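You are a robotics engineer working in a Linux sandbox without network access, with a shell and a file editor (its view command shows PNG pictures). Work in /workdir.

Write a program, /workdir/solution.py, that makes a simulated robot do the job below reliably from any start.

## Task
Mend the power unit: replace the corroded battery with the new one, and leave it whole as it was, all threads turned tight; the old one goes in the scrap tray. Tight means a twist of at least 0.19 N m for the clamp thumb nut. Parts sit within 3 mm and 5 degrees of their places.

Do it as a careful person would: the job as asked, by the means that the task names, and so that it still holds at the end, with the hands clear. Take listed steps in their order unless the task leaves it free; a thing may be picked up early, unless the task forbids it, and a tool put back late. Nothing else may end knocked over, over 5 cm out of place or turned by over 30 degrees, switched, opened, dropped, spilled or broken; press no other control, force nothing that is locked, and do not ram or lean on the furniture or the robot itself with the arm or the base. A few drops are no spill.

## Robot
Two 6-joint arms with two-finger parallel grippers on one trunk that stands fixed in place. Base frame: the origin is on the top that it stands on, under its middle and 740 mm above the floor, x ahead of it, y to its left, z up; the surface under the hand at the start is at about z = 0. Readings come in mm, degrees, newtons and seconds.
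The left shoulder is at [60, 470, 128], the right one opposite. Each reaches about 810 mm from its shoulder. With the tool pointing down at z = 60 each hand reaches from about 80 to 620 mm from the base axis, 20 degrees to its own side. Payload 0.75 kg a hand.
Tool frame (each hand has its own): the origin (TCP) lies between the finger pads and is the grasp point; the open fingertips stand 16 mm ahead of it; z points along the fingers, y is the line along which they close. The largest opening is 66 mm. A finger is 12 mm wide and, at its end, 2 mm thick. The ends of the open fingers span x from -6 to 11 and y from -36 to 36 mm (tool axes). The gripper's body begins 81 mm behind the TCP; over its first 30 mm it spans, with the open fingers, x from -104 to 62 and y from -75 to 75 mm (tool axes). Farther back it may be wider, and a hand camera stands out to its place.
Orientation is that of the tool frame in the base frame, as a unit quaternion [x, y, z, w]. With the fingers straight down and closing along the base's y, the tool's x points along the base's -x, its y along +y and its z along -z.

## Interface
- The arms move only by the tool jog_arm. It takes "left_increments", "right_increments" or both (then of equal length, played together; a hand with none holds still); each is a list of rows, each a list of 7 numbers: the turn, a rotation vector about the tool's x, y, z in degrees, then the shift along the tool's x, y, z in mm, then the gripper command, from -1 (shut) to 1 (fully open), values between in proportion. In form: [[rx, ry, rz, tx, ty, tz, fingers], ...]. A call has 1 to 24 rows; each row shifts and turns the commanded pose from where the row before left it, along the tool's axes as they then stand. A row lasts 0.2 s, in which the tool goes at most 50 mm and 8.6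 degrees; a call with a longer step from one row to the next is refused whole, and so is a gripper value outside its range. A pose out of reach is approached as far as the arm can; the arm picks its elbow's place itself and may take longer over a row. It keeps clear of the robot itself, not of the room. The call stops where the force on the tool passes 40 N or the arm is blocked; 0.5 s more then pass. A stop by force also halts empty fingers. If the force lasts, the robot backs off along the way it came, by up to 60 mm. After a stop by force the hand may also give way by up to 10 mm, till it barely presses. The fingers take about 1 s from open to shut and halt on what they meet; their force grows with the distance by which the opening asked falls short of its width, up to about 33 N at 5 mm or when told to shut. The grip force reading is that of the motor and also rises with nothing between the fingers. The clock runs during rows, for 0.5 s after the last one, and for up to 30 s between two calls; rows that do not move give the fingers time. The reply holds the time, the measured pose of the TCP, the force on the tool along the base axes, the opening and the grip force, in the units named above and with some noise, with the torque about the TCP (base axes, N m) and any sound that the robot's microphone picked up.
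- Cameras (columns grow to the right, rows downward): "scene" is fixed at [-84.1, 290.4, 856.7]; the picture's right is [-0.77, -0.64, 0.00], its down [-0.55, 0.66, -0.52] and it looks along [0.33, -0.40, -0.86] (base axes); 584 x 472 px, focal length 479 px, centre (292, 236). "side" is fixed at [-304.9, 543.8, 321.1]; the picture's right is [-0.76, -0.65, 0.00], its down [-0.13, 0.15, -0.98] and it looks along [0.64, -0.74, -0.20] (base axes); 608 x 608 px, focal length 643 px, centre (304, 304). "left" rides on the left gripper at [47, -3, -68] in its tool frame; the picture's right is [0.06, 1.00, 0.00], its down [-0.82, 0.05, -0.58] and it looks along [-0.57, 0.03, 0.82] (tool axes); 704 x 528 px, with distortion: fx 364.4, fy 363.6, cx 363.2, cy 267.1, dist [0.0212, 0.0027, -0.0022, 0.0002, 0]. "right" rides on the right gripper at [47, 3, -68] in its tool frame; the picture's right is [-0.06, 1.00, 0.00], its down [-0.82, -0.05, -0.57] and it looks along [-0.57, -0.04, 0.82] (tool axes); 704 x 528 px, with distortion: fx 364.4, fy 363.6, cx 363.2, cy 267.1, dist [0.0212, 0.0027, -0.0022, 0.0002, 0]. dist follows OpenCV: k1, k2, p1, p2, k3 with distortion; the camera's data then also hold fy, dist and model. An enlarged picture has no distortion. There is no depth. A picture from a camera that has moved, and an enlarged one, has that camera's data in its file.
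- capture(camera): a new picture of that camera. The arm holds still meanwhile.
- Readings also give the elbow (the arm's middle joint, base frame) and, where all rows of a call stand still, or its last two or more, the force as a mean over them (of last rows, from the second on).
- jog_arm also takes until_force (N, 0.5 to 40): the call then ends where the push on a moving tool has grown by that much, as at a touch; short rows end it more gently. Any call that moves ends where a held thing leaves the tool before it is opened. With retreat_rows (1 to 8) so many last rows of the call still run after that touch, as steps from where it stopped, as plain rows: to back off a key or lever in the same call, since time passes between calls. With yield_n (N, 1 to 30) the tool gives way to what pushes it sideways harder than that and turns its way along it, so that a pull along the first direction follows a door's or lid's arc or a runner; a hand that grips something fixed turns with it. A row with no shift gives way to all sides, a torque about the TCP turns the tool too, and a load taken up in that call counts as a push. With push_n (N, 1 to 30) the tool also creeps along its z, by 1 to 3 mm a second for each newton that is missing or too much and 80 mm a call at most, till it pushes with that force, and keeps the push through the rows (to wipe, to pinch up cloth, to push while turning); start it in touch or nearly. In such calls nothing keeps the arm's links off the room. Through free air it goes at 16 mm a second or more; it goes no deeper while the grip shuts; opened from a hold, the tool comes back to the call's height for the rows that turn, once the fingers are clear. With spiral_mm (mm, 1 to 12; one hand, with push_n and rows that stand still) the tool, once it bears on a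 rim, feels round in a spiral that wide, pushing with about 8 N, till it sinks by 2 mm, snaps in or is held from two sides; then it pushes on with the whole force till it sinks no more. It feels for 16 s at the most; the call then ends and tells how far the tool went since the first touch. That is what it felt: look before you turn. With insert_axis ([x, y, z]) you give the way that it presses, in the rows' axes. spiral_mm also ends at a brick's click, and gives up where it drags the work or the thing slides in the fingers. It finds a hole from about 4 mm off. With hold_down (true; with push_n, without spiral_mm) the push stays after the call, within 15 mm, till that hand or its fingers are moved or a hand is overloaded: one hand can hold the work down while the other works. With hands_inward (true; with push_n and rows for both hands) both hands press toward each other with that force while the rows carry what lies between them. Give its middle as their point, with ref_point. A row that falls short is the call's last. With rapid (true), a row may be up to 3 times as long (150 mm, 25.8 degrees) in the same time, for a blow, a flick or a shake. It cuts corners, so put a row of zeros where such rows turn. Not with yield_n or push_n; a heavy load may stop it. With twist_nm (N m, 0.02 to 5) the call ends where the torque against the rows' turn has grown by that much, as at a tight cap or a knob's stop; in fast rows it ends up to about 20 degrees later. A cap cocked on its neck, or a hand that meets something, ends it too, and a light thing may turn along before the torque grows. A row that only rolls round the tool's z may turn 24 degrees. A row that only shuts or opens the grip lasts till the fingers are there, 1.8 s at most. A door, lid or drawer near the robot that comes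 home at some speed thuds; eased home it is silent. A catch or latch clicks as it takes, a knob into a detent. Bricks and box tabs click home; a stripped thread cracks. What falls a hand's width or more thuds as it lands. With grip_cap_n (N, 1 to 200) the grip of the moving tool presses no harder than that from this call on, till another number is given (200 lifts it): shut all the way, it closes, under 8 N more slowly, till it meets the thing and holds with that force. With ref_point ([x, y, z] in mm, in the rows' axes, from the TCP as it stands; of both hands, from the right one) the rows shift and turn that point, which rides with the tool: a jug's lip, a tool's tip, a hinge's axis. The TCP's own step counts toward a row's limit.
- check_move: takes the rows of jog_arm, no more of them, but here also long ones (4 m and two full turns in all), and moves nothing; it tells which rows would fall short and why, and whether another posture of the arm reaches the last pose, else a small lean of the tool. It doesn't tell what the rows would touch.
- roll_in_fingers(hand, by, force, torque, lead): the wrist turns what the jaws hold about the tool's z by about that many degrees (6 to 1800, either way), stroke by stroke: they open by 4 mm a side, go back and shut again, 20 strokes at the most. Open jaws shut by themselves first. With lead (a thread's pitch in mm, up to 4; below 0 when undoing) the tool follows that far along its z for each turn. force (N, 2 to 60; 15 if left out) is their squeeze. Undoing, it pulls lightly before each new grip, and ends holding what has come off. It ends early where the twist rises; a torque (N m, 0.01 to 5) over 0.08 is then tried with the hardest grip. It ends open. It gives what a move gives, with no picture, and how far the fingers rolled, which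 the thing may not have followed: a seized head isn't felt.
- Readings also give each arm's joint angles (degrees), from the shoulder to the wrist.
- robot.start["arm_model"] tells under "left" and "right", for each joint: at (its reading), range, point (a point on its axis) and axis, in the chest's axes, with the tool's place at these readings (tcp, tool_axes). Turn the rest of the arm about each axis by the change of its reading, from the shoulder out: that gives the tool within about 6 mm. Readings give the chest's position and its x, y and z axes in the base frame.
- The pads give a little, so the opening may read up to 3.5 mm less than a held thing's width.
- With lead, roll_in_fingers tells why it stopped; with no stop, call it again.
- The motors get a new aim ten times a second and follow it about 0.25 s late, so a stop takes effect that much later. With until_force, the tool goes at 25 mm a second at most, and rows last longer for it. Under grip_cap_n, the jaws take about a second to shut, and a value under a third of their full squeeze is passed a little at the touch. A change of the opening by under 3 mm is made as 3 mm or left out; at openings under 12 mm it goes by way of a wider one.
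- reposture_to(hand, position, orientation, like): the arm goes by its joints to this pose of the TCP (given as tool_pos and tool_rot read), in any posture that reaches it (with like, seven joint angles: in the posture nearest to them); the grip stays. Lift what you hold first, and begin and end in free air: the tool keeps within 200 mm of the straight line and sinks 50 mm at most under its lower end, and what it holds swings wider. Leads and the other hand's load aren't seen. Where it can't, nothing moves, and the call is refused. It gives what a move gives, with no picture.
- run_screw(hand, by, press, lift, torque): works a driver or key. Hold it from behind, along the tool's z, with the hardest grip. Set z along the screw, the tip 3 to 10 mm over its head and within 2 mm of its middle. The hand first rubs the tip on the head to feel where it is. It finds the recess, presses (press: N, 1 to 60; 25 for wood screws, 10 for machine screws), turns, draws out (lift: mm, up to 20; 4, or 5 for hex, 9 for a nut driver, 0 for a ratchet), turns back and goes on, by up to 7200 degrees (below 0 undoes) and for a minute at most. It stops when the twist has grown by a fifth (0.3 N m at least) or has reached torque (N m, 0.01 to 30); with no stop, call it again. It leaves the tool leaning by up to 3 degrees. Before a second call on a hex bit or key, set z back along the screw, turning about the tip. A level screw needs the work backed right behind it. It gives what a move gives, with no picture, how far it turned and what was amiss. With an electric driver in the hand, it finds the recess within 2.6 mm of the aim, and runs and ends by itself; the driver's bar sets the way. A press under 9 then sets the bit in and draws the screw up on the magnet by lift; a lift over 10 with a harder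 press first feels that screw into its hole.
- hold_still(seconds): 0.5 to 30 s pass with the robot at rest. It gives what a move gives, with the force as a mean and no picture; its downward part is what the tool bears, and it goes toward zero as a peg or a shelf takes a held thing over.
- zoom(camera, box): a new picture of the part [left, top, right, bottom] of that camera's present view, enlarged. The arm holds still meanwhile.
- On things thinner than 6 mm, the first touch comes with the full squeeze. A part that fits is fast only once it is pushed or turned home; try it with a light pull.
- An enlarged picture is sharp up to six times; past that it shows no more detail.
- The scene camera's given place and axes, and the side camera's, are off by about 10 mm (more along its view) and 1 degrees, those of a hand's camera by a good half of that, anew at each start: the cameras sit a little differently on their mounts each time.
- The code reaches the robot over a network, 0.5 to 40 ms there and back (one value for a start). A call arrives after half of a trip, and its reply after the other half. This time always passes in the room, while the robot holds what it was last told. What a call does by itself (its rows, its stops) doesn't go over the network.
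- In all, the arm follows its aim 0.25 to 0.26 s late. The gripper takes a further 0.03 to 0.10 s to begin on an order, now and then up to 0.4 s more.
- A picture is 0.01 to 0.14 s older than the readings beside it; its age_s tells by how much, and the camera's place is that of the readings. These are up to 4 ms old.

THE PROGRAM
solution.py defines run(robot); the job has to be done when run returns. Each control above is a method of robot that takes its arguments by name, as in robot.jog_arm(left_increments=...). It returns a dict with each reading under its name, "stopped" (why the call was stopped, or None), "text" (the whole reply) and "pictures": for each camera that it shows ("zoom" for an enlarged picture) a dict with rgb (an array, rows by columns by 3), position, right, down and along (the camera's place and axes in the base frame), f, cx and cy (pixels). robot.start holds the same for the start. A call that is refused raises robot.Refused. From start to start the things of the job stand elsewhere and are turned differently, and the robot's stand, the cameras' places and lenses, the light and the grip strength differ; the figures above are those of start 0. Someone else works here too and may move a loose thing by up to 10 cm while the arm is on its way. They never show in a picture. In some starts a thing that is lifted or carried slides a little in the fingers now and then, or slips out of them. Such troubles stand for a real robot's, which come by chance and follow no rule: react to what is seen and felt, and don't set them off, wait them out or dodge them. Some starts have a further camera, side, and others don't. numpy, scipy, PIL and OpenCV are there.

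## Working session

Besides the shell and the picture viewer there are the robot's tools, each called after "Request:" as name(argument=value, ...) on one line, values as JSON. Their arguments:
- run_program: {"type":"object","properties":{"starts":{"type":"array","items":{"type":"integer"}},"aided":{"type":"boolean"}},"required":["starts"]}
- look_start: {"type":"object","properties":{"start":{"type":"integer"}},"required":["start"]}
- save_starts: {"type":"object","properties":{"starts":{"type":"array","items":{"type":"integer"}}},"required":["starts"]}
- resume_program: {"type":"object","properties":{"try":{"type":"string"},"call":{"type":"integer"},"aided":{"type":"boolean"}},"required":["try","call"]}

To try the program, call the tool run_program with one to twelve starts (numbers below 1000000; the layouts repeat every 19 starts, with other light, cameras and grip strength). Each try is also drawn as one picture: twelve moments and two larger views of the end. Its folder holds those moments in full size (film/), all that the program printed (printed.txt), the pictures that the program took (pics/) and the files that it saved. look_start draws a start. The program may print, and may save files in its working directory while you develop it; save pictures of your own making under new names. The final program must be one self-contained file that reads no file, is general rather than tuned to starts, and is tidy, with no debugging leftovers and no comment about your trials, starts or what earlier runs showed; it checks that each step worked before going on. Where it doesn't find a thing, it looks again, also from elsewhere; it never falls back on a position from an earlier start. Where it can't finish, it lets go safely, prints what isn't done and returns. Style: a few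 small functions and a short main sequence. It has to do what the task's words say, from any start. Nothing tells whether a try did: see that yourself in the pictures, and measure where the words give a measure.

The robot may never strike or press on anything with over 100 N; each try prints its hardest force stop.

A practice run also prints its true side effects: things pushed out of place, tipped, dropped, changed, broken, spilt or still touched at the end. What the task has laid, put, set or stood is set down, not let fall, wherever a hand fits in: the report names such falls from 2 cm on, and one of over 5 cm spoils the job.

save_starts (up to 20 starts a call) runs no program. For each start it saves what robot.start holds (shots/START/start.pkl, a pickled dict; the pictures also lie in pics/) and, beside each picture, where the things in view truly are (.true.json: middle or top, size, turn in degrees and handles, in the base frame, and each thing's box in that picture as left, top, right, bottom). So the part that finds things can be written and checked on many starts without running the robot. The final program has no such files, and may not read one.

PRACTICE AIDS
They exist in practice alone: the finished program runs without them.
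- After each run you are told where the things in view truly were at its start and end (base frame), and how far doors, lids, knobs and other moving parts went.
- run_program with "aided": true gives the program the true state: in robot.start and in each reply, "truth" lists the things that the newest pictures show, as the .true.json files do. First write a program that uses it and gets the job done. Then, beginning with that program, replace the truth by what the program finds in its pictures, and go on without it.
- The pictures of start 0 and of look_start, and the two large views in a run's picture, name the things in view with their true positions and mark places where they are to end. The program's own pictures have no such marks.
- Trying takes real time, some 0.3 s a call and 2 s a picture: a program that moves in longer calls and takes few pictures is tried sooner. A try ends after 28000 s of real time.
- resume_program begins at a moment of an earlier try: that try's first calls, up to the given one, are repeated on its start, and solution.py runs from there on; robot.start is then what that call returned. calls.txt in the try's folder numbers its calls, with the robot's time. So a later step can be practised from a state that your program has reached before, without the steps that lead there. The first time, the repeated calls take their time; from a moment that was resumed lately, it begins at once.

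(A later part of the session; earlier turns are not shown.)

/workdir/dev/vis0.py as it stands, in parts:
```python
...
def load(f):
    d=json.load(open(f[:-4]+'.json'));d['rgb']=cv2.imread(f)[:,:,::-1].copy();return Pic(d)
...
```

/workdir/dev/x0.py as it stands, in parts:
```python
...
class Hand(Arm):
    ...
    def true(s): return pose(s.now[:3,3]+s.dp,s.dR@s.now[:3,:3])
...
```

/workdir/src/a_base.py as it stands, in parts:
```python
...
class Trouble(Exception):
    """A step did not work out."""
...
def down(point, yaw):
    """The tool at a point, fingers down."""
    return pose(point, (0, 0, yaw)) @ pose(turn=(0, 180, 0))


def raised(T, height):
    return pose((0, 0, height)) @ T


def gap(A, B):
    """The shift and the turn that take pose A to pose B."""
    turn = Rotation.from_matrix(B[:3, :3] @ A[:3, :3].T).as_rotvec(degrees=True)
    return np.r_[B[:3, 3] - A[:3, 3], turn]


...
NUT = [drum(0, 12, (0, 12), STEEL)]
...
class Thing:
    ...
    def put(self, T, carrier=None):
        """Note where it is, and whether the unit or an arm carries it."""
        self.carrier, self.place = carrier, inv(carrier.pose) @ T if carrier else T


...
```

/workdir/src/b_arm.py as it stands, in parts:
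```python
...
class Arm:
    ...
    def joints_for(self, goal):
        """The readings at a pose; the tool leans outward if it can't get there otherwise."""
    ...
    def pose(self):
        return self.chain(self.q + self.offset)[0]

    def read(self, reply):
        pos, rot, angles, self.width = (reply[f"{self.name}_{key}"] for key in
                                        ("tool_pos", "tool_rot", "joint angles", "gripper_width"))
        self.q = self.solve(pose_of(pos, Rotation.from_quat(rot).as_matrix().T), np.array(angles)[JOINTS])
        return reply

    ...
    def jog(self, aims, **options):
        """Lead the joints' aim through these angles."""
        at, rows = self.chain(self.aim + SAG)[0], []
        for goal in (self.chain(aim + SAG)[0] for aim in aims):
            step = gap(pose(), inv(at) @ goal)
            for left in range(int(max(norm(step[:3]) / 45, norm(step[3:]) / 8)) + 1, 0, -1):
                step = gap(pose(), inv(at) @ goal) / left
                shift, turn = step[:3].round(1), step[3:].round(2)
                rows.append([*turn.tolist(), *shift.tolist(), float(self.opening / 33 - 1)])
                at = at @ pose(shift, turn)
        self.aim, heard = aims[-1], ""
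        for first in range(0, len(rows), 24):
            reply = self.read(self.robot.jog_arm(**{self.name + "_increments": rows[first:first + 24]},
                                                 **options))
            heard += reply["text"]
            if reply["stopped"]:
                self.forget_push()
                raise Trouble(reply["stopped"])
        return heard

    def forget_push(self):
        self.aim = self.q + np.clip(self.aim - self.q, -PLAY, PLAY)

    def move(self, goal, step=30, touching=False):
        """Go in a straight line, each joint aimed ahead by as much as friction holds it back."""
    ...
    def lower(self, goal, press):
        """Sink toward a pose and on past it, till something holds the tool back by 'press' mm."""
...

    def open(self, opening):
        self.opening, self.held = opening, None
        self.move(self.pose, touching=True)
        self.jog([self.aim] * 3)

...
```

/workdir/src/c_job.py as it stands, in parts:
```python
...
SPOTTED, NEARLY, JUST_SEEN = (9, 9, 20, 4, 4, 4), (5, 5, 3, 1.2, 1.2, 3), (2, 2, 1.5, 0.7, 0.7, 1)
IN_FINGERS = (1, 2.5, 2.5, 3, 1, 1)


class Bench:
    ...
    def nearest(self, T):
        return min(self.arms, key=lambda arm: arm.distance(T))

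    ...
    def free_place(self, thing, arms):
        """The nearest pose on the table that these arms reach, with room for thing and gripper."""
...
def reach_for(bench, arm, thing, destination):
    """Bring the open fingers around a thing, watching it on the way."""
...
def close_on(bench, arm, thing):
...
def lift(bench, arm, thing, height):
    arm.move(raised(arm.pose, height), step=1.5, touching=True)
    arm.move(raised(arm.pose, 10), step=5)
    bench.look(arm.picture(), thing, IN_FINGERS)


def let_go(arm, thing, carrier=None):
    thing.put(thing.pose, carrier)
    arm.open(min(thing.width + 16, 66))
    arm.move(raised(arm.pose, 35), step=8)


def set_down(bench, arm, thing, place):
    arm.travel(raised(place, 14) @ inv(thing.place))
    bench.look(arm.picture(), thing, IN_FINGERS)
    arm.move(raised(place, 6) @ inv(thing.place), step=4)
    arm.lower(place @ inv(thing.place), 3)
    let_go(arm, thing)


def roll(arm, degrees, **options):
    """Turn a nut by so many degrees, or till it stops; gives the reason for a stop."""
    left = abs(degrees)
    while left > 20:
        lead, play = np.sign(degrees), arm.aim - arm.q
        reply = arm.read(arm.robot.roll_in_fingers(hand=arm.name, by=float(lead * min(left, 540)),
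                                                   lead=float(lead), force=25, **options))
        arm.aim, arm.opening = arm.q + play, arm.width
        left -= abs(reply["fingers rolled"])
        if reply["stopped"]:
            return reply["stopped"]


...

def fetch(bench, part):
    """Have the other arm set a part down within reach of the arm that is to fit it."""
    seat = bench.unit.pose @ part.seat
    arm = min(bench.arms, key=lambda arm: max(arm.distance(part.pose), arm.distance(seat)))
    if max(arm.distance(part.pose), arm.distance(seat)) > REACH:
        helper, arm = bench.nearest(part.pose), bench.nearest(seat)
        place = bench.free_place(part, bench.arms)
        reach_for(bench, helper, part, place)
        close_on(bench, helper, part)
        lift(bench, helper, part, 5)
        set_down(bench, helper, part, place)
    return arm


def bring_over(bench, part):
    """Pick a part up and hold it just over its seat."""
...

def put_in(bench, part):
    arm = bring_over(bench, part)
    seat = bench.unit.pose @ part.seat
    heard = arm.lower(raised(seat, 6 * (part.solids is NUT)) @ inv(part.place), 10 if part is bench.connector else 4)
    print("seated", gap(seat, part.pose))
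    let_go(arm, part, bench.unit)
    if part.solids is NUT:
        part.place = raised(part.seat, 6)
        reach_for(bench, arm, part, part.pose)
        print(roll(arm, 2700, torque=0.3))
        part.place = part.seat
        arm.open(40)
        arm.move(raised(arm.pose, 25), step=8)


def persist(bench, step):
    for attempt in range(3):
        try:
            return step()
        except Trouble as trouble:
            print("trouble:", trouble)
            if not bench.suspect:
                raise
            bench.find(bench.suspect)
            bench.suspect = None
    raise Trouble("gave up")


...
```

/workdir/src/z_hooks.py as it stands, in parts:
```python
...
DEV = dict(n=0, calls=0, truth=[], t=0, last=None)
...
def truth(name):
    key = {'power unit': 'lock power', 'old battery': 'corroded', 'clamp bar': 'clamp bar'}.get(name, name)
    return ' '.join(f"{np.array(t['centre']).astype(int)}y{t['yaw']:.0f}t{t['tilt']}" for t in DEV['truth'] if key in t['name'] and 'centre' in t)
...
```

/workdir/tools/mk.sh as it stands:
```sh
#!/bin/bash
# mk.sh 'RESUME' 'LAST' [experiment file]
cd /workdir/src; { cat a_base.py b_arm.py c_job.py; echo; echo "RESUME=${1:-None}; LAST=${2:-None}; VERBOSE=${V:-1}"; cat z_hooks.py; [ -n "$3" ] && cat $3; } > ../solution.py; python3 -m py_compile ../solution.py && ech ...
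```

Request:
resume_program(try="017_start0", call=125, aided=true)

```text
start 0: the program ran to its end; ended at 444 s after 5 calls; force stops 0; side effects: none; picture: runs/018_start0/film.png
truly, at the start (base frame, mm): new battery middle [218.0, 176.0, 28.0], turned 94.0 degrees; battery clamp bar middle [213.0, -80.0, 64.0], turned -90.0 degrees; clamp thumb nut middle [213.0, -12.0, 75.0], turned -90.0 degrees; clamp thumb nut middle [213.0, -148.0, 75.0], turned -90.0 degrees; battery connector middle [242.0, -80.0, 72.0], turned -90.0 degrees; corroded battery middle [213.0, -80.0, 35.0], turned -90.0 degrees; scrap tray top [251.0, -340.0, 4.0], turned -90.0 degrees; lock power unit middle [241.0, -50.0, 39.0], turned -90.0 degrees; leaflet middle [501.0, -3.0, 133.0], turned -98.0 degrees; scrap tray middle [251.0, -340.0, 15.0], turned -90.0 degrees
truly, at the end (base frame, mm): new battery middle [122.0, -67.0, 28.0], turned -90.0 degrees; battery clamp bar middle [212.0, -80.0, 64.0], turned -90.0 degrees; clamp thumb nut middle [212.0, -13.0, 75.0], turned -91.0 degrees; clamp thumb nut middle [211.0, -149.0, 81.0], turned 156.0 degrees; battery connector middle [131.0, -173.0, 13.0], turned -89.0 degrees; corroded battery middle [212.0, -81.0, 35.0], turned -91.0 degrees; scrap tray top [251.0, -340.0, 4.0], turned -90.0 degrees; lock power unit middle [240.0, -51.0, 39.0], turned -91.0 degrees; scrap tray middle [251.0, -340.0, 15.0], turned -90.0 degrees; leaflet middle [501.0, -3.0, 133.0], turned -98.0 degrees; terminal block middle [586.0, 530.0, 8.0], turned -83.0 degrees; sealed screw tub middle [646.0, 430.0, 32.0], turned -86.0 degrees
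orce: 0.1
left_joint angles: [62.2, 33.9, 0.0, 32.0, 0.0, 114.9, 62.1]
left_elbow: [161.0, 278.0, 344.0]
right_tool_pos: [301.9, -289.1, 344.0]
right_tool_rot: [-0.001, 1.0, -0.001, -0.003]
right_ft_force: [-0.4, 0.8, 0.0]
right_torque: [0.0, 0.04, 0.01]
right_gripper_width: 65.9
right_grasp_force: 0.1
right_joint angles: [36.7, -6.6, 0.0, 74.9, 0.1, 112.1, 36.6]
right_elbow: [80.1, -455.1, 433.2]
chest position: [-0.0, 0.1, 128.1]
chest axes: [[1.0, -0.0004, 0.0], [0.0004, 1.0, 0.0], [0.0, 0.0, 1.0]]
   truth [212 -13  75]y-91t0 [ 211 -149   79]y-1t0
    #109 roll_in_fingers -540 ['fingers rolled: -540.0', 'strokes: 4']
time: 409.3
left_tool_pos: [259.0, 476.0, 244.9]
left_tool_rot: [0.013, 1.0, 0.005, 0.018]
left_ft_force: [0.4, 0.5, -0.3]
left_mean force: [0.22, -0.14, 0.12]
left_torque: [0.03, 0.03, 0.0]
left_gripper_width: 58.8
left_grasp_force: 0.1
left_joint angles: [-1.2, -31.6, 0.0, 115.9, -0.5, 93.6, -2.8]
left_elbow: [-47.0, 468.0, 415.0]
right_tool_pos: [212.2, -160.9, 90.8]
right_tool_rot: [0.97, 0.241, -0.037, -0.01]
right_ft_force: [0.7, 1.2, 0.9]
right_mean force: [0.17, 0.68, 0.2]
right_torque: [-0.07, -0.01, -0.01]
right_gripper_width: 35.9
right_grasp_force: 0.1
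right_joint angles: [61.5, 4.3, 0.0, 111.9, 4.2, 65.7, -148.2]
right_elbow: [99.0, -397.8, 423.0]
chest position: [-0.0, 0.1, 128.1]
chest axes: [[1.0, 0.0, 0.0], [0.0, 1.0, 0.0], [0.0, 0.0, 1.0]]
fingers rolled: -540.0
strokes: 4
[  -1.1  -71.    89.8 -171.5  -50.9   -1.7]
   truth [212 -13  75]y-91t0 [ 211 -149   81]y178t0
    #111 roll_in_fingers -339 ['fingers rolled: -339.0', 'strokes: 3']
time: 443.6
left_tool_pos: [259.0, 476.0, 244.9]
left_tool_rot: [0.013, 1.0, 0.005, 0.018]
left_ft_force: [0.7, -0.6, 0.9]
left_mean force: [0.07, -0.02, -0.17]
left_torque: [-0.01, 0.0, -0.02]
left_gripper_width: 58.8
left_grasp_force: 0.0
left_joint angles: [-1.2, -31.6, 0.0, 115.9, -0.5, 93.6, -2.8]
left_elbow: [-47.0, 468.0, 415.0]
right_tool_pos: [213.6, -160.7, 92.6]
right_tool_rot: [0.998, 0.057, -0.037, -0.004]
right_ft_force: [0.4, 0.8, -0.2]
right_mean force: [0.57, 1.18, 0.7]
right_torque: [-0.09, 0.0, -0.01]
right_gripper_width: 35.9
right_grasp_force: 0.0
right_joint angles: [61.4, 4.2, 0.0, 111.7, 4.1, 65.9, -127.0]
right_elbow: [99.0, -397.8, 423.0]
chest position: [-0.0, 0.1, 128.1]
chest axes: [[1.0, 0.0, 0.0], [0.0, 1.0, 0.0], [0.0, 0.0, 1.0]]
fingers rolled: -339.0
strokes: 3
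[   0.3  -70.7   91.6 -177.7  -18.2   -1.5]
   truth [212 -13  75]y-91t0 [ 211 -149   81]y156t0
```

```bash
cd /workdir; cat > src/x1.py <<'EOF'
def experiment(bench):
    arm = bench.arms[0]; r = bench.robot
    def shot(tag):
        p = r.capture(camera='right')['pictures']['right']; cv2.imwrite(tag + '.png', p['rgb'][:, :, ::-1])
        print(tag, '  truth', truth('thumb nut'), gap(bench.unit.pose, arm.pose), arm.width, arm.q)
    shot('a0')
    arm.aim = arm.q.copy(); arm.opening = arm.width
    arm.open(40); shot('a1')
    for k in range(3):
        arm.move(raised(arm.pose, 8), step=8); shot('a%d' % (k + 2))
EOF
tools/mk.sh '("017_start0","nut0")' None x1.py
```

```text
built
```

Request:
resume_program(try="017_start0", call=127, aided=true)

```text
start 0: the program ran to its end; ended at 448 s after 10 calls; force stops 0; side effects: none; picture: runs/019_start0/film.png
truly, at the start (base frame, mm): new battery middle [218.0, 176.0, 28.0], turned 94.0 degrees; battery clamp bar middle [213.0, -80.0, 64.0], turned -90.0 degrees; clamp thumb nut middle [213.0, -12.0, 75.0], turned -90.0 degrees; clamp thumb nut middle [213.0, -148.0, 75.0], turned -90.0 degrees; battery connector middle [242.0, -80.0, 72.0], turned -90.0 degrees; corroded battery middle [213.0, -80.0, 35.0], turned -90.0 degrees; scrap tray top [251.0, -340.0, 4.0], turned -90.0 degrees; lock power unit middle [241.0, -50.0, 39.0], turned -90.0 degrees; leaflet middle [501.0, -3.0, 133.0], turned -98.0 degrees; scrap tray middle [251.0, -340.0, 15.0], turned -90.0 degrees
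truly, at the end (base frame, mm): new battery middle [122.0, -67.0, 28.0], turned -90.0 degrees; battery clamp bar middle [212.0, -80.0, 64.0], turned -90.0 degrees; clamp thumb nut middle [212.0, -13.0, 75.0], turned -91.0 degrees; clamp thumb nut middle [243.0, -152.0, 19.0], turned -84.0 degrees; battery connector middle [131.0, -173.0, 13.0], turned -89.0 degrees; corroded battery middle [212.0, -81.0, 35.0], turned -91.0 degrees; scrap tray top [251.0, -340.0, 4.0], turned -90.0 degrees; lock power unit middle [240.0, -51.0, 39.0], turned -91.0 degrees; scrap tray middle [251.0, -340.0, 15.0], turned -90.0 degrees; leaflet middle [501.0, -3.0, 133.0], turned -98.0 degrees; terminal block middle [586.0, 530.0, 8.0], turned -83.0 degrees; sealed screw tub middle [646.0, 430.0, 32.0], turned -86.0 degrees
a0   truth [212 -13  75]y-91t0 [ 243 -152   19]y-84t90 [  -1.9  -72.3   91.8 -178.2  -17.1   -0.1] 35.9 [  61.3    4.3  111.6    4.8   66.8 -126.6]
a1   truth [212 -13  75]y-91t0 [ 243 -152   19]y-84t90 [  -1.6  -72.    92.3 -178.1  -17.1   -0.1] 40.0 [  61.2    4.2  111.5    4.9   66.8 -126.7]
a2   truth [212 -13  75]y-91t0 [ 243 -152   19]y-84t90 [  -1.2  -71.3  100.3 -177.9  -17.1   -0.4] 40.0 [  61.2    3.6  110.7    4.8   68.  -126.7]
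a3   truth [212 -13  75]y-91t0 [ 243 -152   19]y-84t90 [  -1.4  -71.4  109.1 -177.9  -16.7   -0.4] 40.0 [  61.3    2.9  109.8    4.8   69.7 -126.4]
a4   truth [212 -13  75]y-91t0 [ 243 -152   19]y-84t90 [  -1.7  -72.2  117.  -178.   -16.7   -0.3] 40.0 [  61.2    2.2  109.     4.8   71.2 -126.4]
```

```bash
cd /workdir; python3 - <<'EOF'
import pickle, json, glob, numpy as np
s=pickle.load(open('shots/0/start.pkl','rb'))
print(s['arm_model']['right'])
for k in range(19):
    f=sorted(glob.glob(f'shots/{k}/pics/*scene.true.json'))
    d=json.load(open(f[0])); d=d if isinstance(d,list) else d.get('things',d)
    print(k,[(t['name'][:10],t.get('centre') or t.get('middle')) for t in d if 'nut' in t['name'] or 'new' in t['name']])
EOF
cat runs/017_start0/calls.txt | head -3
```

```text
{'at': [36.72, -6.58, 0.0, 74.92, 0.11, 112.05, 36.62], 'range': [[-175.0, 175.0], [-104.0, 70.0], [0.0, 0.0], [2.0, 178.0], [-175.0, 175.0], [-105.0, 126.0], [-175.0, 175.0]], 'point': [[60.0, -470.0, -48.0], [60.0, -470.0, 0.0], [60.0, -470.0, 0.0], [79.9, -455.2, 304.9], [228.8, -344.1, 378.7], [303.3, -288.5, 415.6], [302.7, -288.8, 310.9]], 'axis': [[0.0, 0.0, 1.0], [-0.5979, 0.8016, 0.0], [0.0, 0.0, 0.0], [-0.5979, 0.8016, 0.0], [0.745, 0.5557, 0.3691], [-0.5985, 0.8011, 0.0019], [-0.0066, -0.0026, -1.0]], 'slides': [False, False, False, False, False, False, False], 'tcp': [302.1, -289.0, 215.9], 'tool_axes': [[-1.0, -0.0016, 0.0058], [-0.0017, 1.0, -0.0026], [-0.0058, -0.0026, -1.0]]}
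0 [('new batter', [218.0, 176.0, 28.0]), ('clamp thum', [213.0, -12.0, 75.0]), ('clamp thum', [213.0, -148.0, 75.0])]
1 [('new batter', [435.0, 88.0, 28.0]), ('clamp thum', [263.0, -12.0, 75.0]), ('clamp thum', [263.0, -148.0, 75.0])]
2 [('new batter', [262.0, 190.0, 28.0]), ('clamp thum', [213.0, -12.0, 75.0]), ('clamp thum', [213.0, -148.0, 75.0])]
3 [('new batter', [385.0, 121.0, 28.0]), ('clamp thum', [263.0, -62.0, 75.0]), ('clamp thum', [263.0, -198.0, 75.0])]
4 [('new batter', [397.0, 210.0, 28.0]), ('clamp thum', [263.0, 38.0, 75.0]), ('clamp thum', [263.0, -98.0, 75.0])]
5 [('new batter', [202.0, 155.0, 28.0]), ('clamp thum', [213.0, -12.0, 75.0]), ('clamp thum', [213.0, -148.0, 75.0])]
6 [('new batter', [333.0, 220.0, 28.0]), ('clamp thum', [263.0, -62.0, 75.0]), ('clamp thum', [263.0, -198.0, 75.0])]
7 [('new batter', [249.0, 99.0, 28.0]), ('clamp thum', [213.0, -112.0, 75.0]), ('clamp thum', [213.0, -248.0, 75.0])]
8 [('new batter', [317.0, 179.0, 28.0]), ('clamp thum', [263.0, 38.0, 75.0]), ('clamp thum', [263.0, -98.0, 75.0])]
9 [('new batter', [351.0, 178.0, 28.0]), ('clamp thum', [263.0, -62.0, 75.0]), ('clamp thum', [263.0, -198.0, 75.0])]
10 [('new batter', [341.0, 100.0, 28.0]), ('clamp thum', [263.0, -112.0, 75.0]), ('clamp thum', [263.0, -248.0, 75.0])]
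11 [('new batter', [166.0, 110.0, 28.0]), ('clamp thum', [213.0, -112.0, 75.0]), ('clamp thum', [213.0, -248.0, 75.0])]
12 [('new batter', [122.0, 203.0, 28.0]), ('clamp thum', [163.0, 38.0, 75.0]), ('clamp thum', [163.0, -98.0, 75.0])]
13 [('new batter', [314.0, 183.0, 28.0]), ('clamp thum', [263.0, -12.0, 75.0]), ('clamp thum', [263.0, -148.0, 75.0])]
14 [('new batter', [394.0, 125.0, 28.0]), ('clamp thum', [263.0, -62.0, 75.0]), ('clamp thum', [263.0, -198.0, 75.0])]
15 [('new batter', [398.0, 220.0, 28.0]), ('clamp thum', [263.0, -62.0, 75.0]), ('clamp thum', [263.0, -198.0, 75.0])]
16 [('new batter', [389.0, 221.0, 28.0]), ('clamp thum', [213.0, 88.0, 75.0]), ('clamp thum', [213.0, -48.0, 75.0])]
17 [('new batter', [419.0, 191.0, 28.0]), ('clamp thum', [263.0, 38.0, 75.0]), ('clamp thum', [263.0, -98.0, 75.0])]
18 [('new batter', [204.0, 162.0, 28.0]), ('clamp thum', [213.0, -12.0, 75.0]), ('clamp thum', [213.0, -148.0, 75.0])]
1 2.0 s jog_arm
2 5.6 s jog_arm
3 5.6 s capture
```

```bash
cd /workdir; cat > src/x1.py <<'EOF'
def twist(arm, angle, **options):
    count = int(abs(angle) / 22) + 1
    row = [0, 0, round(float(angle / count), 2), 0, 0, 0, float(arm.opening / 33 - 1)]
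    reply = arm.read(arm.robot.jog_arm(**{arm.name + "_increments": [row] * count}, **options))
    arm.aim = arm.aim + (0, 0, 0, 0, 0, row[2] * count)
    return reply
def experiment(bench):
    arm = bench.arms[0]; r = bench.robot; nut = bench.nuts[0]
    def say(tag):
        rep = DEV['reply']
        print(tag, gap(bench.unit.pose, arm.pose)[:3], 'w', arm.width, 'q6 %.1f aim %.1f' % (arm.q[5], arm.aim[5]), 'F', rep['right_ft_force'], rep['right_torque'], 't', rep['time'])
    def shot(tag):
        p = r.capture(camera='right')['pictures']['right']; cv2.imwrite(tag + '.png', p['rgb'][:, :, ::-1])
        print(tag, '  truth', truth('thumb nut'), truth('power unit'))
    reach_for(bench, arm, nut, nut.pose)
    arm.open(0); say('closed'); z0 = arm.pose
    for h in (2, 4, 6, 8, 10, 12, 15, 18):
        arm.move(raised(z0, h), touching=True); say('pull %d' % h)
    shot('p')
    arm.move(z0, touching=True, step=3); say('back'); arm.forget_push()
    for k in range(10):
        arm.open(34); twist(arm, 150 - arm.aim[5]); say('back')
        arm.open(0); say('closed'); twist(arm, -300); say('turned'); arm.forget_push()
        if k >= 5:
            z0 = arm.pose; arm.move(raised(z0, 5), touching=True); say('pull')
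            if arm.pose[2, 3] - z0[2, 3] > 3: break
            arm.move(z0, touching=True); arm.forget_push()
        shot('s%d' % k)
    arm.move(raised(arm.pose, 10), step=3); shot('end')
EOF
tools/mk.sh '("017_start0","nut0")' None x1.py
```

```text
built
```

Request:
resume_program(try="017_start0", call=107, aided=true)

```text
start 0: the program ran to its end; ended at 296 s after 107 calls; force stops 0; side effects: pu nut1 is still touched; picture: runs/020_start0/film.png
truly, at the start (base frame, mm): new battery middle [218.0, 176.0, 28.0], turned 94.0 degrees; battery clamp bar middle [213.0, -80.0, 64.0], turned -90.0 degrees; clamp thumb nut middle [213.0, -12.0, 75.0], turned -90.0 degrees; clamp thumb nut middle [213.0, -148.0, 75.0], turned -90.0 degrees; battery connector middle [242.0, -80.0, 72.0], turned -90.0 degrees; corroded battery middle [213.0, -80.0, 35.0], turned -90.0 degrees; scrap tray top [251.0, -340.0, 4.0], turned -90.0 degrees; lock power unit middle [241.0, -50.0, 39.0], turned -90.0 degrees; leaflet middle [501.0, -3.0, 133.0], turned -98.0 degrees; scrap tray middle [251.0, -340.0, 15.0], turned -90.0 degrees
truly, at the end (base frame, mm): new battery middle [120.0, -67.0, 28.0], turned -92.0 degrees; battery clamp bar middle [196.0, -78.0, 64.0], turned -97.0 degrees; clamp thumb nut middle [204.0, -11.0, 75.0], turned -97.0 degrees; clamp thumb nut middle [184.0, -146.0, 96.0], turned -69.0 degrees; battery connector middle [115.0, -173.0, 13.0], turned -87.0 degrees; corroded battery middle [196.0, -78.0, 35.0], turned -97.0 degrees; scrap tray top [251.0, -340.0, 4.0], turned -90.0 degrees; lock power unit middle [227.0, -52.0, 39.0], turned -97.0 degrees; scrap tray middle [251.0, -340.0, 15.0], turned -90.0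 degrees; leaflet middle [501.0, -3.0, 133.0], turned -98.0 degrees; terminal block middle [586.0, 530.0, 8.0], turned -83.0 degrees; sealed screw tub middle [646.0, 430.0, 32.0], turned -86.0 degrees
8, 0.9, 2.0] [-0.22, -0.19, 0.03] t 232.9
s4   truth [212 -14  75]y-91t0 [ 210 -150   78]y74t0 [239 -52  39]y-91t0
back [ -9.2 -65.8  88.7] w 34.8 q6 148.0 aim 150.0 F [5.1, 1.9, -4.0] [0.12, -0.01, 0.07] t 238.3
closed [ -6.1 -67.2  89.1] w 22.9 q6 147.2 aim 148.1 F [10.6, -0.6, -0.1] [0.06, -0.36, 0.05] t 240.7
turned [ -5.2 -68.5  89.4] w 22.9 q6 -151.9 aim -151.9 F [13.5, 1.3, 1.3] [-0.31, -0.19, 0.03] t 244.0
pull [-16.1 -67.1  89.2] w 22.9 q6 -152.6 aim -151.9 F [2.8, 3.1, -16.2] [0.01, -0.19, -0.03] t 244.7
s5   truth [206 -13  75]y-95t0 [ 194 -148   79]y148t0 [230 -53  39]y-95t0
back [-16.7 -63.7  91.5] w 33.7 q6 149.6 aim 149.9 F [1.5, 2.4, -1.0] [0.04, -0.01, -0.01] t 251.1
closed [-19.6 -61.1  91.9] w 20.7 q6 149.6 aim 149.6 F [0.3, 4.6, -0.7] [-0.08, -0.1, 0.06] t 253.4
turned [-18.3 -61.2  92.8] w 18.9 q6 -149.5 aim -150.4 F [-0.1, 6.1, -7.2] [-0.3, -0.12, -0.07] t 256.7
pull [-18.4 -61.7  93. ] w 18.9 q6 -150.1 aim -149.4 F [2.4, 7.3, -12.5] [0.41, -0.22, -0.1] t 257.4
s6   truth [202 -13  75]y-97t0 [ 185 -147   79]y-20t0 [225 -54  39]y-97t0
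back [-22.8 -64.   94.3] w 34.4 q6 149.0 aim 150.0 F [-1.7, -0.4, -0.7] [-0.14, 0.05, 0.07] t 263.6
closed [-27.6 -62.2  94.2] w 23.3 q6 149.0 aim 149.1 F [-4.4, 1.5, -0.2] [-0.09, 0.13, -0.04] t 265.4
turned [-26.5 -63.2  95.1] w 22.9 q6 -150.4 aim -150.9 F [-3.4, 3.6, -0.1] [-0.4, 0.0, -0.03] t 268.8
pull [-22.8 -65.1  95.7] w 22.9 q6 -151.0 aim -150.3 F [-0.4, 2.8, -13.1] [0.02, -0.15, 0.0] t 269.5
s7   truth [204 -10  75]y-97t0 [ 188 -146   79]y71t0 [228 -52  39]y-97t0
back [-24.  -63.9  96.6] w 34.0 q6 149.2 aim 149.9 F [2.4, 4.3, -0.5] [-0.08, 0.11, -0.03] t 275.6
closed [-24.1 -64.1  96.7] w 23.3 q6 149.4 aim 149.3 F [2.3, 4.9, -0.2] [-0.13, 0.13, 0.01] t 278.0
turned [-21.4 -65.2  97.5] w 22.9 q6 -150.5 aim -150.7 F [4.3, 4.2, -2.2] [-0.31, -0.13, 0.0] t 281.5
pull [-22.4 -65.   97.4] w 22.9 q6 -150.6 aim -150.4 F [3.6, 6.3, -13.5] [0.09, -0.23, -0.03] t 282.2
s8   truth [204 -11  75]y-97t0 [ 187 -146   80]y2t0 [227 -52  39]y-97t0
back [-24.1 -64.9  99.4] w 34.0 q6 149.4 aim 150.0 F [0.4, 1.3, -1.9] [0.1, -0.04, -0.01] t 288.4
closed [-25.4 -64.3  99.6] w 23.3 q6 149.6 aim 149.5 F [1.4, 2.9, 0.9] [-0.17, 0.21, 0.0] t 290.3
turned [-23.  -65.6 100.6] w 22.9 q6 -150.4 aim -150.6 F [1.4, 0.4, -0.1] [-0.07, -0.01, 0.01] t 293.8
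pull [-24.6 -64.9 105.6] w 22.9 q6 -150.5 aim -150.3 F [0.6, 1.1, -3.0] [0.12, -0.08, -0.01] t 294.5
end   truth [204 -11  75]y-97t0 [ 184 -146   96]y-69t2 [227 -52  39]y-97t0
```

```bash
cd /workdir; cat runs/$(ls runs | tail -1)/printed.txt
```

```text
  L001 #112 power uni q0.90 d [ 2.6 -1.5  0.4  0.  -0.1 -0.2] at [220.5 -82.2   0.    0.1  -0.1  -0.5] [241 -50  39]y-90t0
   settle right 3 [-0.3  0.4 -0.8 -0.1 -0.  -0.4]
  L002 #117 power uni q0.92 d [-1.8  0.  -0.5 -0.1  0.   0.1] at [218.7 -82.2  -0.5   0.   -0.1  -0.5] [241 -50  39]y-90t0
   settle right 5 [ 0.1 -0.5 -0.7 -0.2  0.1 -0.1]
closed [ -0.3 -68.3  89.2] w 22.9 q6 -24.3 aim -24.2 F [0.8, 3.8, -3.7] [-0.13, 0.15, 0.0] t 172.3
pull 2 [ -0.3 -68.4  89.2] w 22.9 q6 -24.3 aim -24.2 F [1.0, 5.1, -10.6] [0.14, -0.03, 0.0] t 173.1
pull 4 [ -0.3 -68.3  89.3] w 22.9 q6 -24.3 aim -24.2 F [1.9, 5.4, -11.3] [0.19, -0.05, 0.0] t 173.8
pull 6 [ -0.5 -68.2  89.7] w 22.9 q6 -24.1 aim -24.2 F [0.5, 6.0, -12.1] [0.2, -0.13, 0.05] t 174.5
pull 8 [ -0.2 -68.2  91.2] w 22.9 q6 -24.3 aim -24.4 F [2.4, 8.1, -19.5] [0.16, -0.14, 0.03] t 175.2
pull 10 [ -0.3 -67.6  92.7] w 22.9 q6 -24.2 aim -24.4 F [1.6, 7.0, -20.5] [0.17, -0.08, 0.06] t 176.0
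pull 12 [ -0.7 -68.3  93.1] w 22.9 q6 -24.6 aim -24.4 F [3.0, 7.8, -20.0] [0.2, -0.18, -0.02] t 176.7
pull 15 [ -0.7 -68.4  94.2] w 22.9 q6 -24.7 aim -24.2 F [2.7, 8.1, -21.2] [0.17, -0.14, 0.0] t 177.4
pull 18 [ -1.  -68.2  96.1] w 22.9 q6 -24.8 aim -24.2 F [2.5, 8.8, -20.5] [0.2, -0.13, 0.02] t 178.1
p   truth [212 -12  77]y-90t2 [ 212 -148   82]y-90t2 [240 -51  42]y-90t2
back [ -0.5 -70.7  89.4] w 22.9 q6 -25.0 aim -24.2 F [-3.4, -6.1, 13.9] [-0.33, 0.19, 0.07] t 179.3
back [  0.4 -68.6  88.7] w 33.7 q6 149.7 aim 150.0 F [0.9, 1.3, 1.2] [-0.09, 0.0, 0.03] t 183.5
closed [ -0.7 -68.4  88.5] w 22.9 q6 150.1 aim 149.8 F [-3.9, -3.1, 11.0] [-0.28, 0.12, -0.02] t 185.3
turned [  6.9 -65.2  89.4] w 20.0 q6 -148.7 aim -150.2 F [8.2, 9.8, 0.4] [-0.17, -0.01, -0.04] t 188.6
s0   truth [212 -14  75]y-90t0 [ 211 -150   76]y-174t0 [240 -52  39]y-90t0
back [  1.8 -66.8  88.5] w 33.7 q6 148.3 aim 149.9 F [-1.8, -1.6, -0.2] [0.05, -0.03, -0.03] t 194.0
closed [ -1.8 -66.   88.4] w 22.9 q6 147.2 aim 148.3 F [0.7, 4.1, 0.2] [0.05, -0.06, -0.04] t 196.4
turned [  2.  -67.6  89. ] w 22.9 q6 -151.9 aim -151.7 F [4.5, 3.4, -0.5] [-0.11, 0.13, 0.01] t 199.7
s1   truth [212 -14  75]y-90t0 [ 211 -150   76]y42t0 [240 -52  39]y-90t0
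back [ -2.  -68.1  88.8] w 33.7 q6 148.5 aim 150.0 F [0.4, -0.6, 0.5] [-0.05, 0.08, -0.04] t 205.1
closed [ -1.2 -68.4  88.4] w 23.7 q6 148.0 aim 148.6 F [3.6, 0.8, 1.5] [0.02, -0.08, -0.01] t 207.5
turned [  0.1 -69.   89. ] w 23.7 q6 -151.6 aim -151.4 F [4.9, 3.5, -0.3] [-0.25, -0.21, 0.0] t 210.8
s2   truth [212 -14  75]y-90t0 [ 211 -150   77]y-19t0 [240 -52  39]y-90t0
back [ -5.1 -68.1  88.2] w 33.7 q6 148.5 aim 150.1 F [0.8, 0.5, 0.7] [-0.05, 0.03, -0.01] t 216.2
closed [ -1.4 -69.   88.5] w 23.7 q6 148.1 aim 148.6 F [5.7, 0.4, 0.3] [0.21, -0.26, 0.04] t 218.5
turned [ -0.3 -69.6  88.9] w 23.3 q6 -151.3 aim -151.4 F [6.7, 1.3, 0.3] [-0.08, -0.28, 0.0] t 221.9
s3   truth [212 -14  75]y-91t0 [ 211 -150   78]y-80t0 [240 -52  39]y-91t0
back [ -6.7 -67.6  88.5] w 34.8 q6 148.6 aim 150.1 F [1.4, 0.7, -1.1] [0.11, -0.01, 0.05] t 227.2
closed [ -2.1 -69.6  88.7] w 22.9 q6 148.3 aim 148.7 F [9.9, -0.3, 2.2] [-0.07, -0.05, 0.0] t 229.6
turned [ -1.6 -69.7  89.1] w 22.9 q6 -151.1 aim -151.3 F [10.8, 0.9, 2.0] [-0.22, -0.19, 0.03] t 232.9
s4   truth [212 -14  75]y-91t0 [ 210 -150   78]y74t0 [239 -52  39]y-91t0
back [ -9.2 -65.8  88.7] w 34.8 q6 148.0 aim 150.0 F [5.1, 1.9, -4.0] [0.12, -0.01, 0.07] t 238.3
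closed [ -6.1 -67.2  89.1] w 22.9 q6 147.2 aim 148.1 F [10.6, -0.6, -0.1] [0.06, -0.36, 0.05] t 240.7
turned [ -5.2 -68.5  89.4] w 22.9 q6 -151.9 aim -151.9 F [13.5, 1.3, 1.3] [-0.31, -0.19, 0.03] t 244.0
pull [-16.1 -67.1  89.2] w 22.9 q6 -152.6 aim -151.9 F [2.8, 3.1, -16.2] [0.01, -0.19, -0.03] t 244.7
s5   truth [206 -13  75]y-95t0 [ 194 -148   79]y148t0 [230 -53  39]y-95t0
back [-16.7 -63.7  91.5] w 33.7 q6 149.6 aim 149.9 F [1.5, 2.4, -1.0] [0.04, -0.01, -0.01] t 251.1
closed [-19.6 -61.1  91.9] w 20.7 q6 149.6 aim 149.6 F [0.3, 4.6, -0.7] [-0.08, -0.1, 0.06] t 253.4
turned [-18.3 -61.2  92.8] w 18.9 q6 -149.5 aim -150.4 F [-0.1, 6.1, -7.2] [-0.3, -0.12, -0.07] t 256.7
pull [-18.4 -61.7  93. ] w 18.9 q6 -150.1 aim -149.4 F [2.4, 7.3, -12.5] [0.41, -0.22, -0.1] t 257.4
s6   truth [202 -13  75]y-97t0 [ 185 -147   79]y-20t0 [225 -54  39]y-97t0
back [-22.8 -64.   94.3] w 34.4 q6 149.0 aim 150.0 F [-1.7, -0.4, -0.7] [-0.14, 0.05, 0.07] t 263.6
closed [-27.6 -62.2  94.2] w 23.3 q6 149.0 aim 149.1 F [-4.4, 1.5, -0.2] [-0.09, 0.13, -0.04] t 265.4
turned [-26.5 -63.2  95.1] w 22.9 q6 -150.4 aim -150.9 F [-3.4, 3.6, -0.1] [-0.4, 0.0, -0.03] t 268.8
pull [-22.8 -65.1  95.7] w 22.9 q6 -151.0 aim -150.3 F [-0.4, 2.8, -13.1] [0.02, -0.15, 0.0] t 269.5
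s7   truth [204 -10  75]y-97t0 [ 188 -146   79]y71t0 [228 -52  39]y-97t0
back [-24.  -63.9  96.6] w 34.0 q6 149.2 aim 149.9 F [2.4, 4.3, -0.5] [-0.08, 0.11, -0.03] t 275.6
closed [-24.1 -64.1  96.7] w 23.3 q6 149.4 aim 149.3 F [2.3, 4.9, -0.2] [-0.13, 0.13, 0.01] t 278.0
turned [-21.4 -65.2  97.5] w 22.9 q6 -150.5 aim -150.7 F [4.3, 4.2, -2.2] [-0.31, -0.13, 0.0] t 281.5
pull [-22.4 -65.   97.4] w 22.9 q6 -150.6 aim -150.4 F [3.6, 6.3, -13.5] [0.09, -0.23, -0.03] t 282.2
s8   truth [204 -11  75]y-97t0 [ 187 -146   80]y2t0 [227 -52  39]y-97t0
back [-24.1 -64.9  99.4] w 34.0 q6 149.4 aim 150.0 F [0.4, 1.3, -1.9] [0.1, -0.04, -0.01] t 288.4
closed [-25.4 -64.3  99.6] w 23.3 q6 149.6 aim 149.5 F [1.4, 2.9, 0.9] [-0.17, 0.21, 0.0] t 290.3
turned [-23.  -65.6 100.6] w 22.9 q6 -150.4 aim -150.6 F [1.4, 0.4, -0.1] [-0.07, -0.01, 0.01] t 293.8
pull [-24.6 -64.9 105.6] w 22.9 q6 -150.5 aim -150.3 F [0.6, 1.1, -3.0] [0.12, -0.08, -0.01] t 294.5
end   truth [204 -11  75]y-97t0 [ 184 -146   96]y-69t2 [227 -52  39]y-97t0
```

```bash
cd /workdir; python3 - <<'EOF'
import re
s=open('src/b_arm.py').read()
s=s.replace('''    def open(self, opening):
''','''    def twist(self, angle, **options):
        """Roll the wrist alone to this angle."""
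        count = int(abs(angle - self.aim[5]) / 22) + 1
        step = round(float(angle - self.aim[5]) / count, 2)
        self.aim = self.aim + (0, 0, 0, 0, 0, step * count)
        self.play([[0, 0, step, 0, 0, 0]] * count, **options)

    def gives(self, height=3):
        """Whether what the fingers hold follows a light pull."""
        start = self.pose
        self.move(raised(start, height), touching=True)
        return self.pose[2, 3] - start[2, 3] > height / 2

    def open(self, opening):
''')
s=s.replace('''                rows.append([*turn.tolist(), *shift.tolist(), float(self.opening / 33 - 1)])
                at = at @ pose(shift, turn)
        self.aim, heard = aims[-1], ""
        for first in range(0, len(rows), 24):
''','''                rows.append([*turn.tolist(), *shift.tolist()])
                at = at @ pose(shift, turn)
        self.aim = aims[-1]
        return self.play(rows, **options)

    def play(self, rows, **options):
        rows, heard = [[*row, float(self.opening / 33 - 1)] for row in rows], ""
        for first in range(0, len(rows), 24):
''')
open('src/b_arm.py','w').write(s)

s=open('src/c_job.py').read()
a=s.index('def roll(arm'); b=s.index('def fetch(')
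s=s[:a]+'''def stroke(arm, way, level):
    """Take a new grip on a nut with the TCP at this level, and turn it down (1) or up (-1)."""
    arm.open(34)
    arm.move(raised(arm.pose, level - arm.pose[2, 3]))
    arm.twist(-way * SWING)
    arm.open(0)
    arm.twist(way * SWING)
    print("   stroke", way, gap(pose(), arm.pose)[:3], arm.width, arm.q[5] - arm.aim[5], DEV["reply"][arm.name + "_ft_force"], DEV["reply"][arm.name + "_torque"])


def unscrew(bench, arm, nut):
    """Undo a nut; the fingers keep hold of it once it is free."""
    level, rise = arm.pose[2, 3], 2 * SWING / 360 * PITCH
    for count in range(16):
        stroke(arm, -1, level + min(count * rise, THREAD))
        if (count + 2) * rise > THREAD and arm.gives():
            nut.put(inv(down((0, 0, nut.grip), 0)))
            nut.carrier, arm.held = arm, nut
            return
    raise Trouble("the thumb nut does not come off")


def screw_on(bench, arm, nut):
    """Start the nut that is held on its stud, run it down and tighten it."""
    seat, rise = bench.unit.pose @ nut.seat, 2 * SWING / 360 * PITCH
    arm.lower(raised(seat, THREAD) @ inv(nut.place), 2)
    level = arm.pose[2, 3]
    print("seated", gap(seat, nut.pose))
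    arm.twist(-SWING)
    print("   back", gap(seat, arm.pose)[:3])
    arm.twist(SWING)
    print("   forth", gap(seat, arm.pose)[:3])
    if arm.gives():
        raise Trouble("the thread has not caught")
    nut.carrier, nut.place = bench.unit, nut.seat
    for count in range(1, 6):
        stroke(arm, 1, level - count * rise)
    arm.open(34)
    arm.twist(0)
    for attempt in range(4):
        play = arm.aim - arm.q
        reply = arm.read(arm.robot.roll_in_fingers(hand=arm.name, by=540, lead=PITCH, force=25, torque=0.3))
        arm.aim, arm.opening = arm.q + play, arm.width
        print(reply["stopped"], reply["text"][-300:])
        if reply["stopped"]:
            break
    arm.open(40)
    arm.move(raised(arm.pose, 25), step=8)


def take_out(bench, part, place=None):
    arm = bench.arms[0] if place is not None else bench.nearest(part.pose)
    place = bench.free_place(part, [arm]) if place is None else place
    reach_for(bench, arm, part, place)
    if part.solids is NUT:
        unscrew(bench, arm, part)
    else:
        close_on(bench, arm, part)
    lift(bench, arm, part, 22 if part is bench.connector else part.entry + 4)
    set_down(bench, arm, part, place)


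'''+s[b:]
a=s.index('def put_in('); b=s.index('def persist(')
s=s[:a]+'''def put_in(bench, part):
    arm = bring_over(bench, part)
    if part.solids is NUT:
        return screw_on(bench, arm, part)
    seat = bench.unit.pose @ part.seat
    heard = arm.lower(seat @ inv(part.place), 10 if part is bench.connector else 4)
    print("seated", gap(seat, part.pose))
    let_go(arm, part, bench.unit)


'''+s[b:]
s=s.replace('''IN_FINGERS = (1, 2.5, 2.5, 3, 1, 1)
''','''IN_FINGERS = (1, 2.5, 2.5, 3, 1, 1)
SWING, PITCH, THREAD = 150, 1.0, 6      # the wrist's turn to either side; mm a turn; mm in all
''')
s=s.replace('''def set_down(bench, arm, thing, place):
''','''def set_down(bench, arm, thing, place):
    if thing.solids is NUT:
        thing.place = min((thing.place @ pose(turn=(0, 0, yaw)) for yaw in (90, -90)),
                          key=lambda T: abs(arm.joints_for(place @ inv(T))[5]))
''')
open('src/c_job.py','w').write(s)
EOF
tools/mk.sh '("017_start0","nut0")' '"old"'
```

```text
built
```

Request:
resume_program(try="017_start0", call=107, aided=true)

```text
start 0: the program ran to its end; ended at 529 s after 243 calls; force stops 0; side effects: none; picture: runs/021_start0/film.png
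truly, at the start (base frame, mm): new battery middle [218.0, 176.0, 28.0], turned 94.0 degrees; battery clamp bar middle [213.0, -80.0, 64.0], turned -90.0 degrees; clamp thumb nut middle [213.0, -12.0, 75.0], turned -90.0 degrees; clamp thumb nut middle [213.0, -148.0, 75.0], turned -90.0 degrees; battery connector middle [242.0, -80.0, 72.0], turned -90.0 degrees; corroded battery middle [213.0, -80.0, 35.0], turned -90.0 degrees; scrap tray top [251.0, -340.0, 4.0], turned -90.0 degrees; lock power unit middle [241.0, -50.0, 39.0], turned -90.0 degrees; leaflet middle [501.0, -3.0, 133.0], turned -98.0 degrees; scrap tray middle [251.0, -340.0, 15.0], turned -90.0 degrees
truly, at the end (base frame, mm): new battery middle [122.0, -67.0, 28.0], turned -90.0 degrees; battery clamp bar middle [192.0, -88.0, 64.0], turned -89.0 degrees; clamp thumb nut middle [190.0, -21.0, 81.0], turned 123.0 degrees; clamp thumb nut middle [143.0, -247.0, 6.0], turned 89.0 degrees; battery connector middle [127.0, -173.0, 13.0], turned -89.0 degrees; corroded battery middle [192.0, -88.0, 35.0], turned -89.0 degrees; scrap tray top [251.0, -340.0, 4.0], turned -90.0 degrees; lock power unit middle [219.0, -58.0, 39.0], turned -89.0 degrees; leaflet middle [501.0, -3.0, 133.0], turned -98.0 degrees; scrap tray middle [251.0, -340.0, 15.0], turned -90.0 degrees; terminal block middle [586.0, 530.0, 8.0], turned -83.0 degrees; sealed screw tub middle [646.0, 430.0, 32.0], turned -86.0 degrees
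58  39]y-93t0
   settle right 3 [-0.2  0.5 -0.5  0.4  0.  -0.2]
  L006 #234 power uni q0.85 d [-0.  -1.   0.1 -0.  -0.3 -0. ] at [207.  -88.    0.2  -0.   -0.   -3.6] [232 -58  39]y-93t0
   settle right 3 [ 0.1  0.2 -1.2 -0.1 -0.  -0. ]
   stroke -1 [214.1 -18.2  89. ] 22.6 1.418385983934229 [4.0, 8.5, -3.6] [0.08, 0.08, -0.05]
   stroke -1 [214.7 -15.7  89.7] 22.9 1.3135007922172406 [1.3, 6.9, -3.9] [-0.03, 0.05, 0.02]
   stroke -1 [214.7 -14.3  89.3] 22.9 1.0903302318731107 [1.2, 3.5, -1.5] [-0.11, 0.08, -0.02]
   stroke -1 [214.1 -12.   91.6] 22.2 0.7851595377273384 [2.0, 5.7, -4.8] [0.04, -0.06, -0.07]
   stroke -1 [213.7 -12.4  90.4] 22.6 0.8770492908927849 [0.1, 1.5, 2.4] [0.01, 0.13, -0.03]
   stroke -1 [212.7 -11.9  91.5] 22.9 1.132680615906139 [0.9, 4.3, -0.3] [0.07, 0.08, -0.03]
   stroke -1 [212.  -12.6  94.8] 22.9 1.2696515739119434 [0.4, -0.2, 0.4] [-0.07, 0.2, -0.04]
   stroke -1 [211.8 -12.9  92. ] 22.9 1.0396679326267702 [0.0, 0.2, -0.5] [-0.04, 0.16, -0.02]
   stroke -1 [211.2 -13.   90.9] 22.9 0.6983915030898231 [-2.1, -3.4, 0.0] [0.19, 0.01, -0.01]
   stroke -1 [211.6 -12.7  95.7] 22.9 0.8471020549674222 [1.0, 2.7, 0.1] [-0.16, 0.09, 0.03]
   stroke -1 [210.3 -13.8  92.2] 23.7 0.8860653090888775 [-1.0, -1.5, 4.7] [-0.2, 0.03, 0.03]
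   stroke -1 [210.2 -14.8  94.6] 23.7 0.9848017818817709 [0.9, -0.4, -0.1] [-0.01, 0.02, -0.02]
   stroke -1 [208.7 -15.4  90.8] 22.9 1.0311554862107357 [-0.3, -1.0, 0.2] [0.15, -0.01, 0.0]
   stroke -1 [208.2 -16.1  94.9] 22.9 0.5593446336914667 [-0.7, 0.1, 0.6] [0.1, -0.02, -0.01]
    #350 jog_arm  ['stopped in row 7 (right hand): the held thing left the tool; the commanded pose is now the measured one']
trouble: stopped in row 7 (right hand): the held thing left the tool; the commanded pose is now the measured one
TROUBLE stopped in row 7 (right hand): the held thing left the tool; the commanded pose is now the measured one call 350
  File "solution.py", line 859, in persist
    return step()
  File "solution.py", line 872, in <lambda>
    ("nut0", lambda: take_out(bench, bench.nuts[0])), ("nut1", lambda: take_out(bench, bench.nuts[1])),
                                                                       ~~~~~~~~^^^^^^^^^^^^^^^^^^^^^^
  File "solution.py", line 805, in take_out
    unscrew(bench, arm, part)
    ~~~~~~~^^^^^^^^^^^^^^^^^^
  File "solution.py", line 764, in unscrew
    stroke(arm, -1, level + min(count * rise, THREAD))
    ~~~~~~^^^^^^^^^^^^^^^^^^^^^^^^^^^^^^^^^^^^^^^^^^^^

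== end call 350
```

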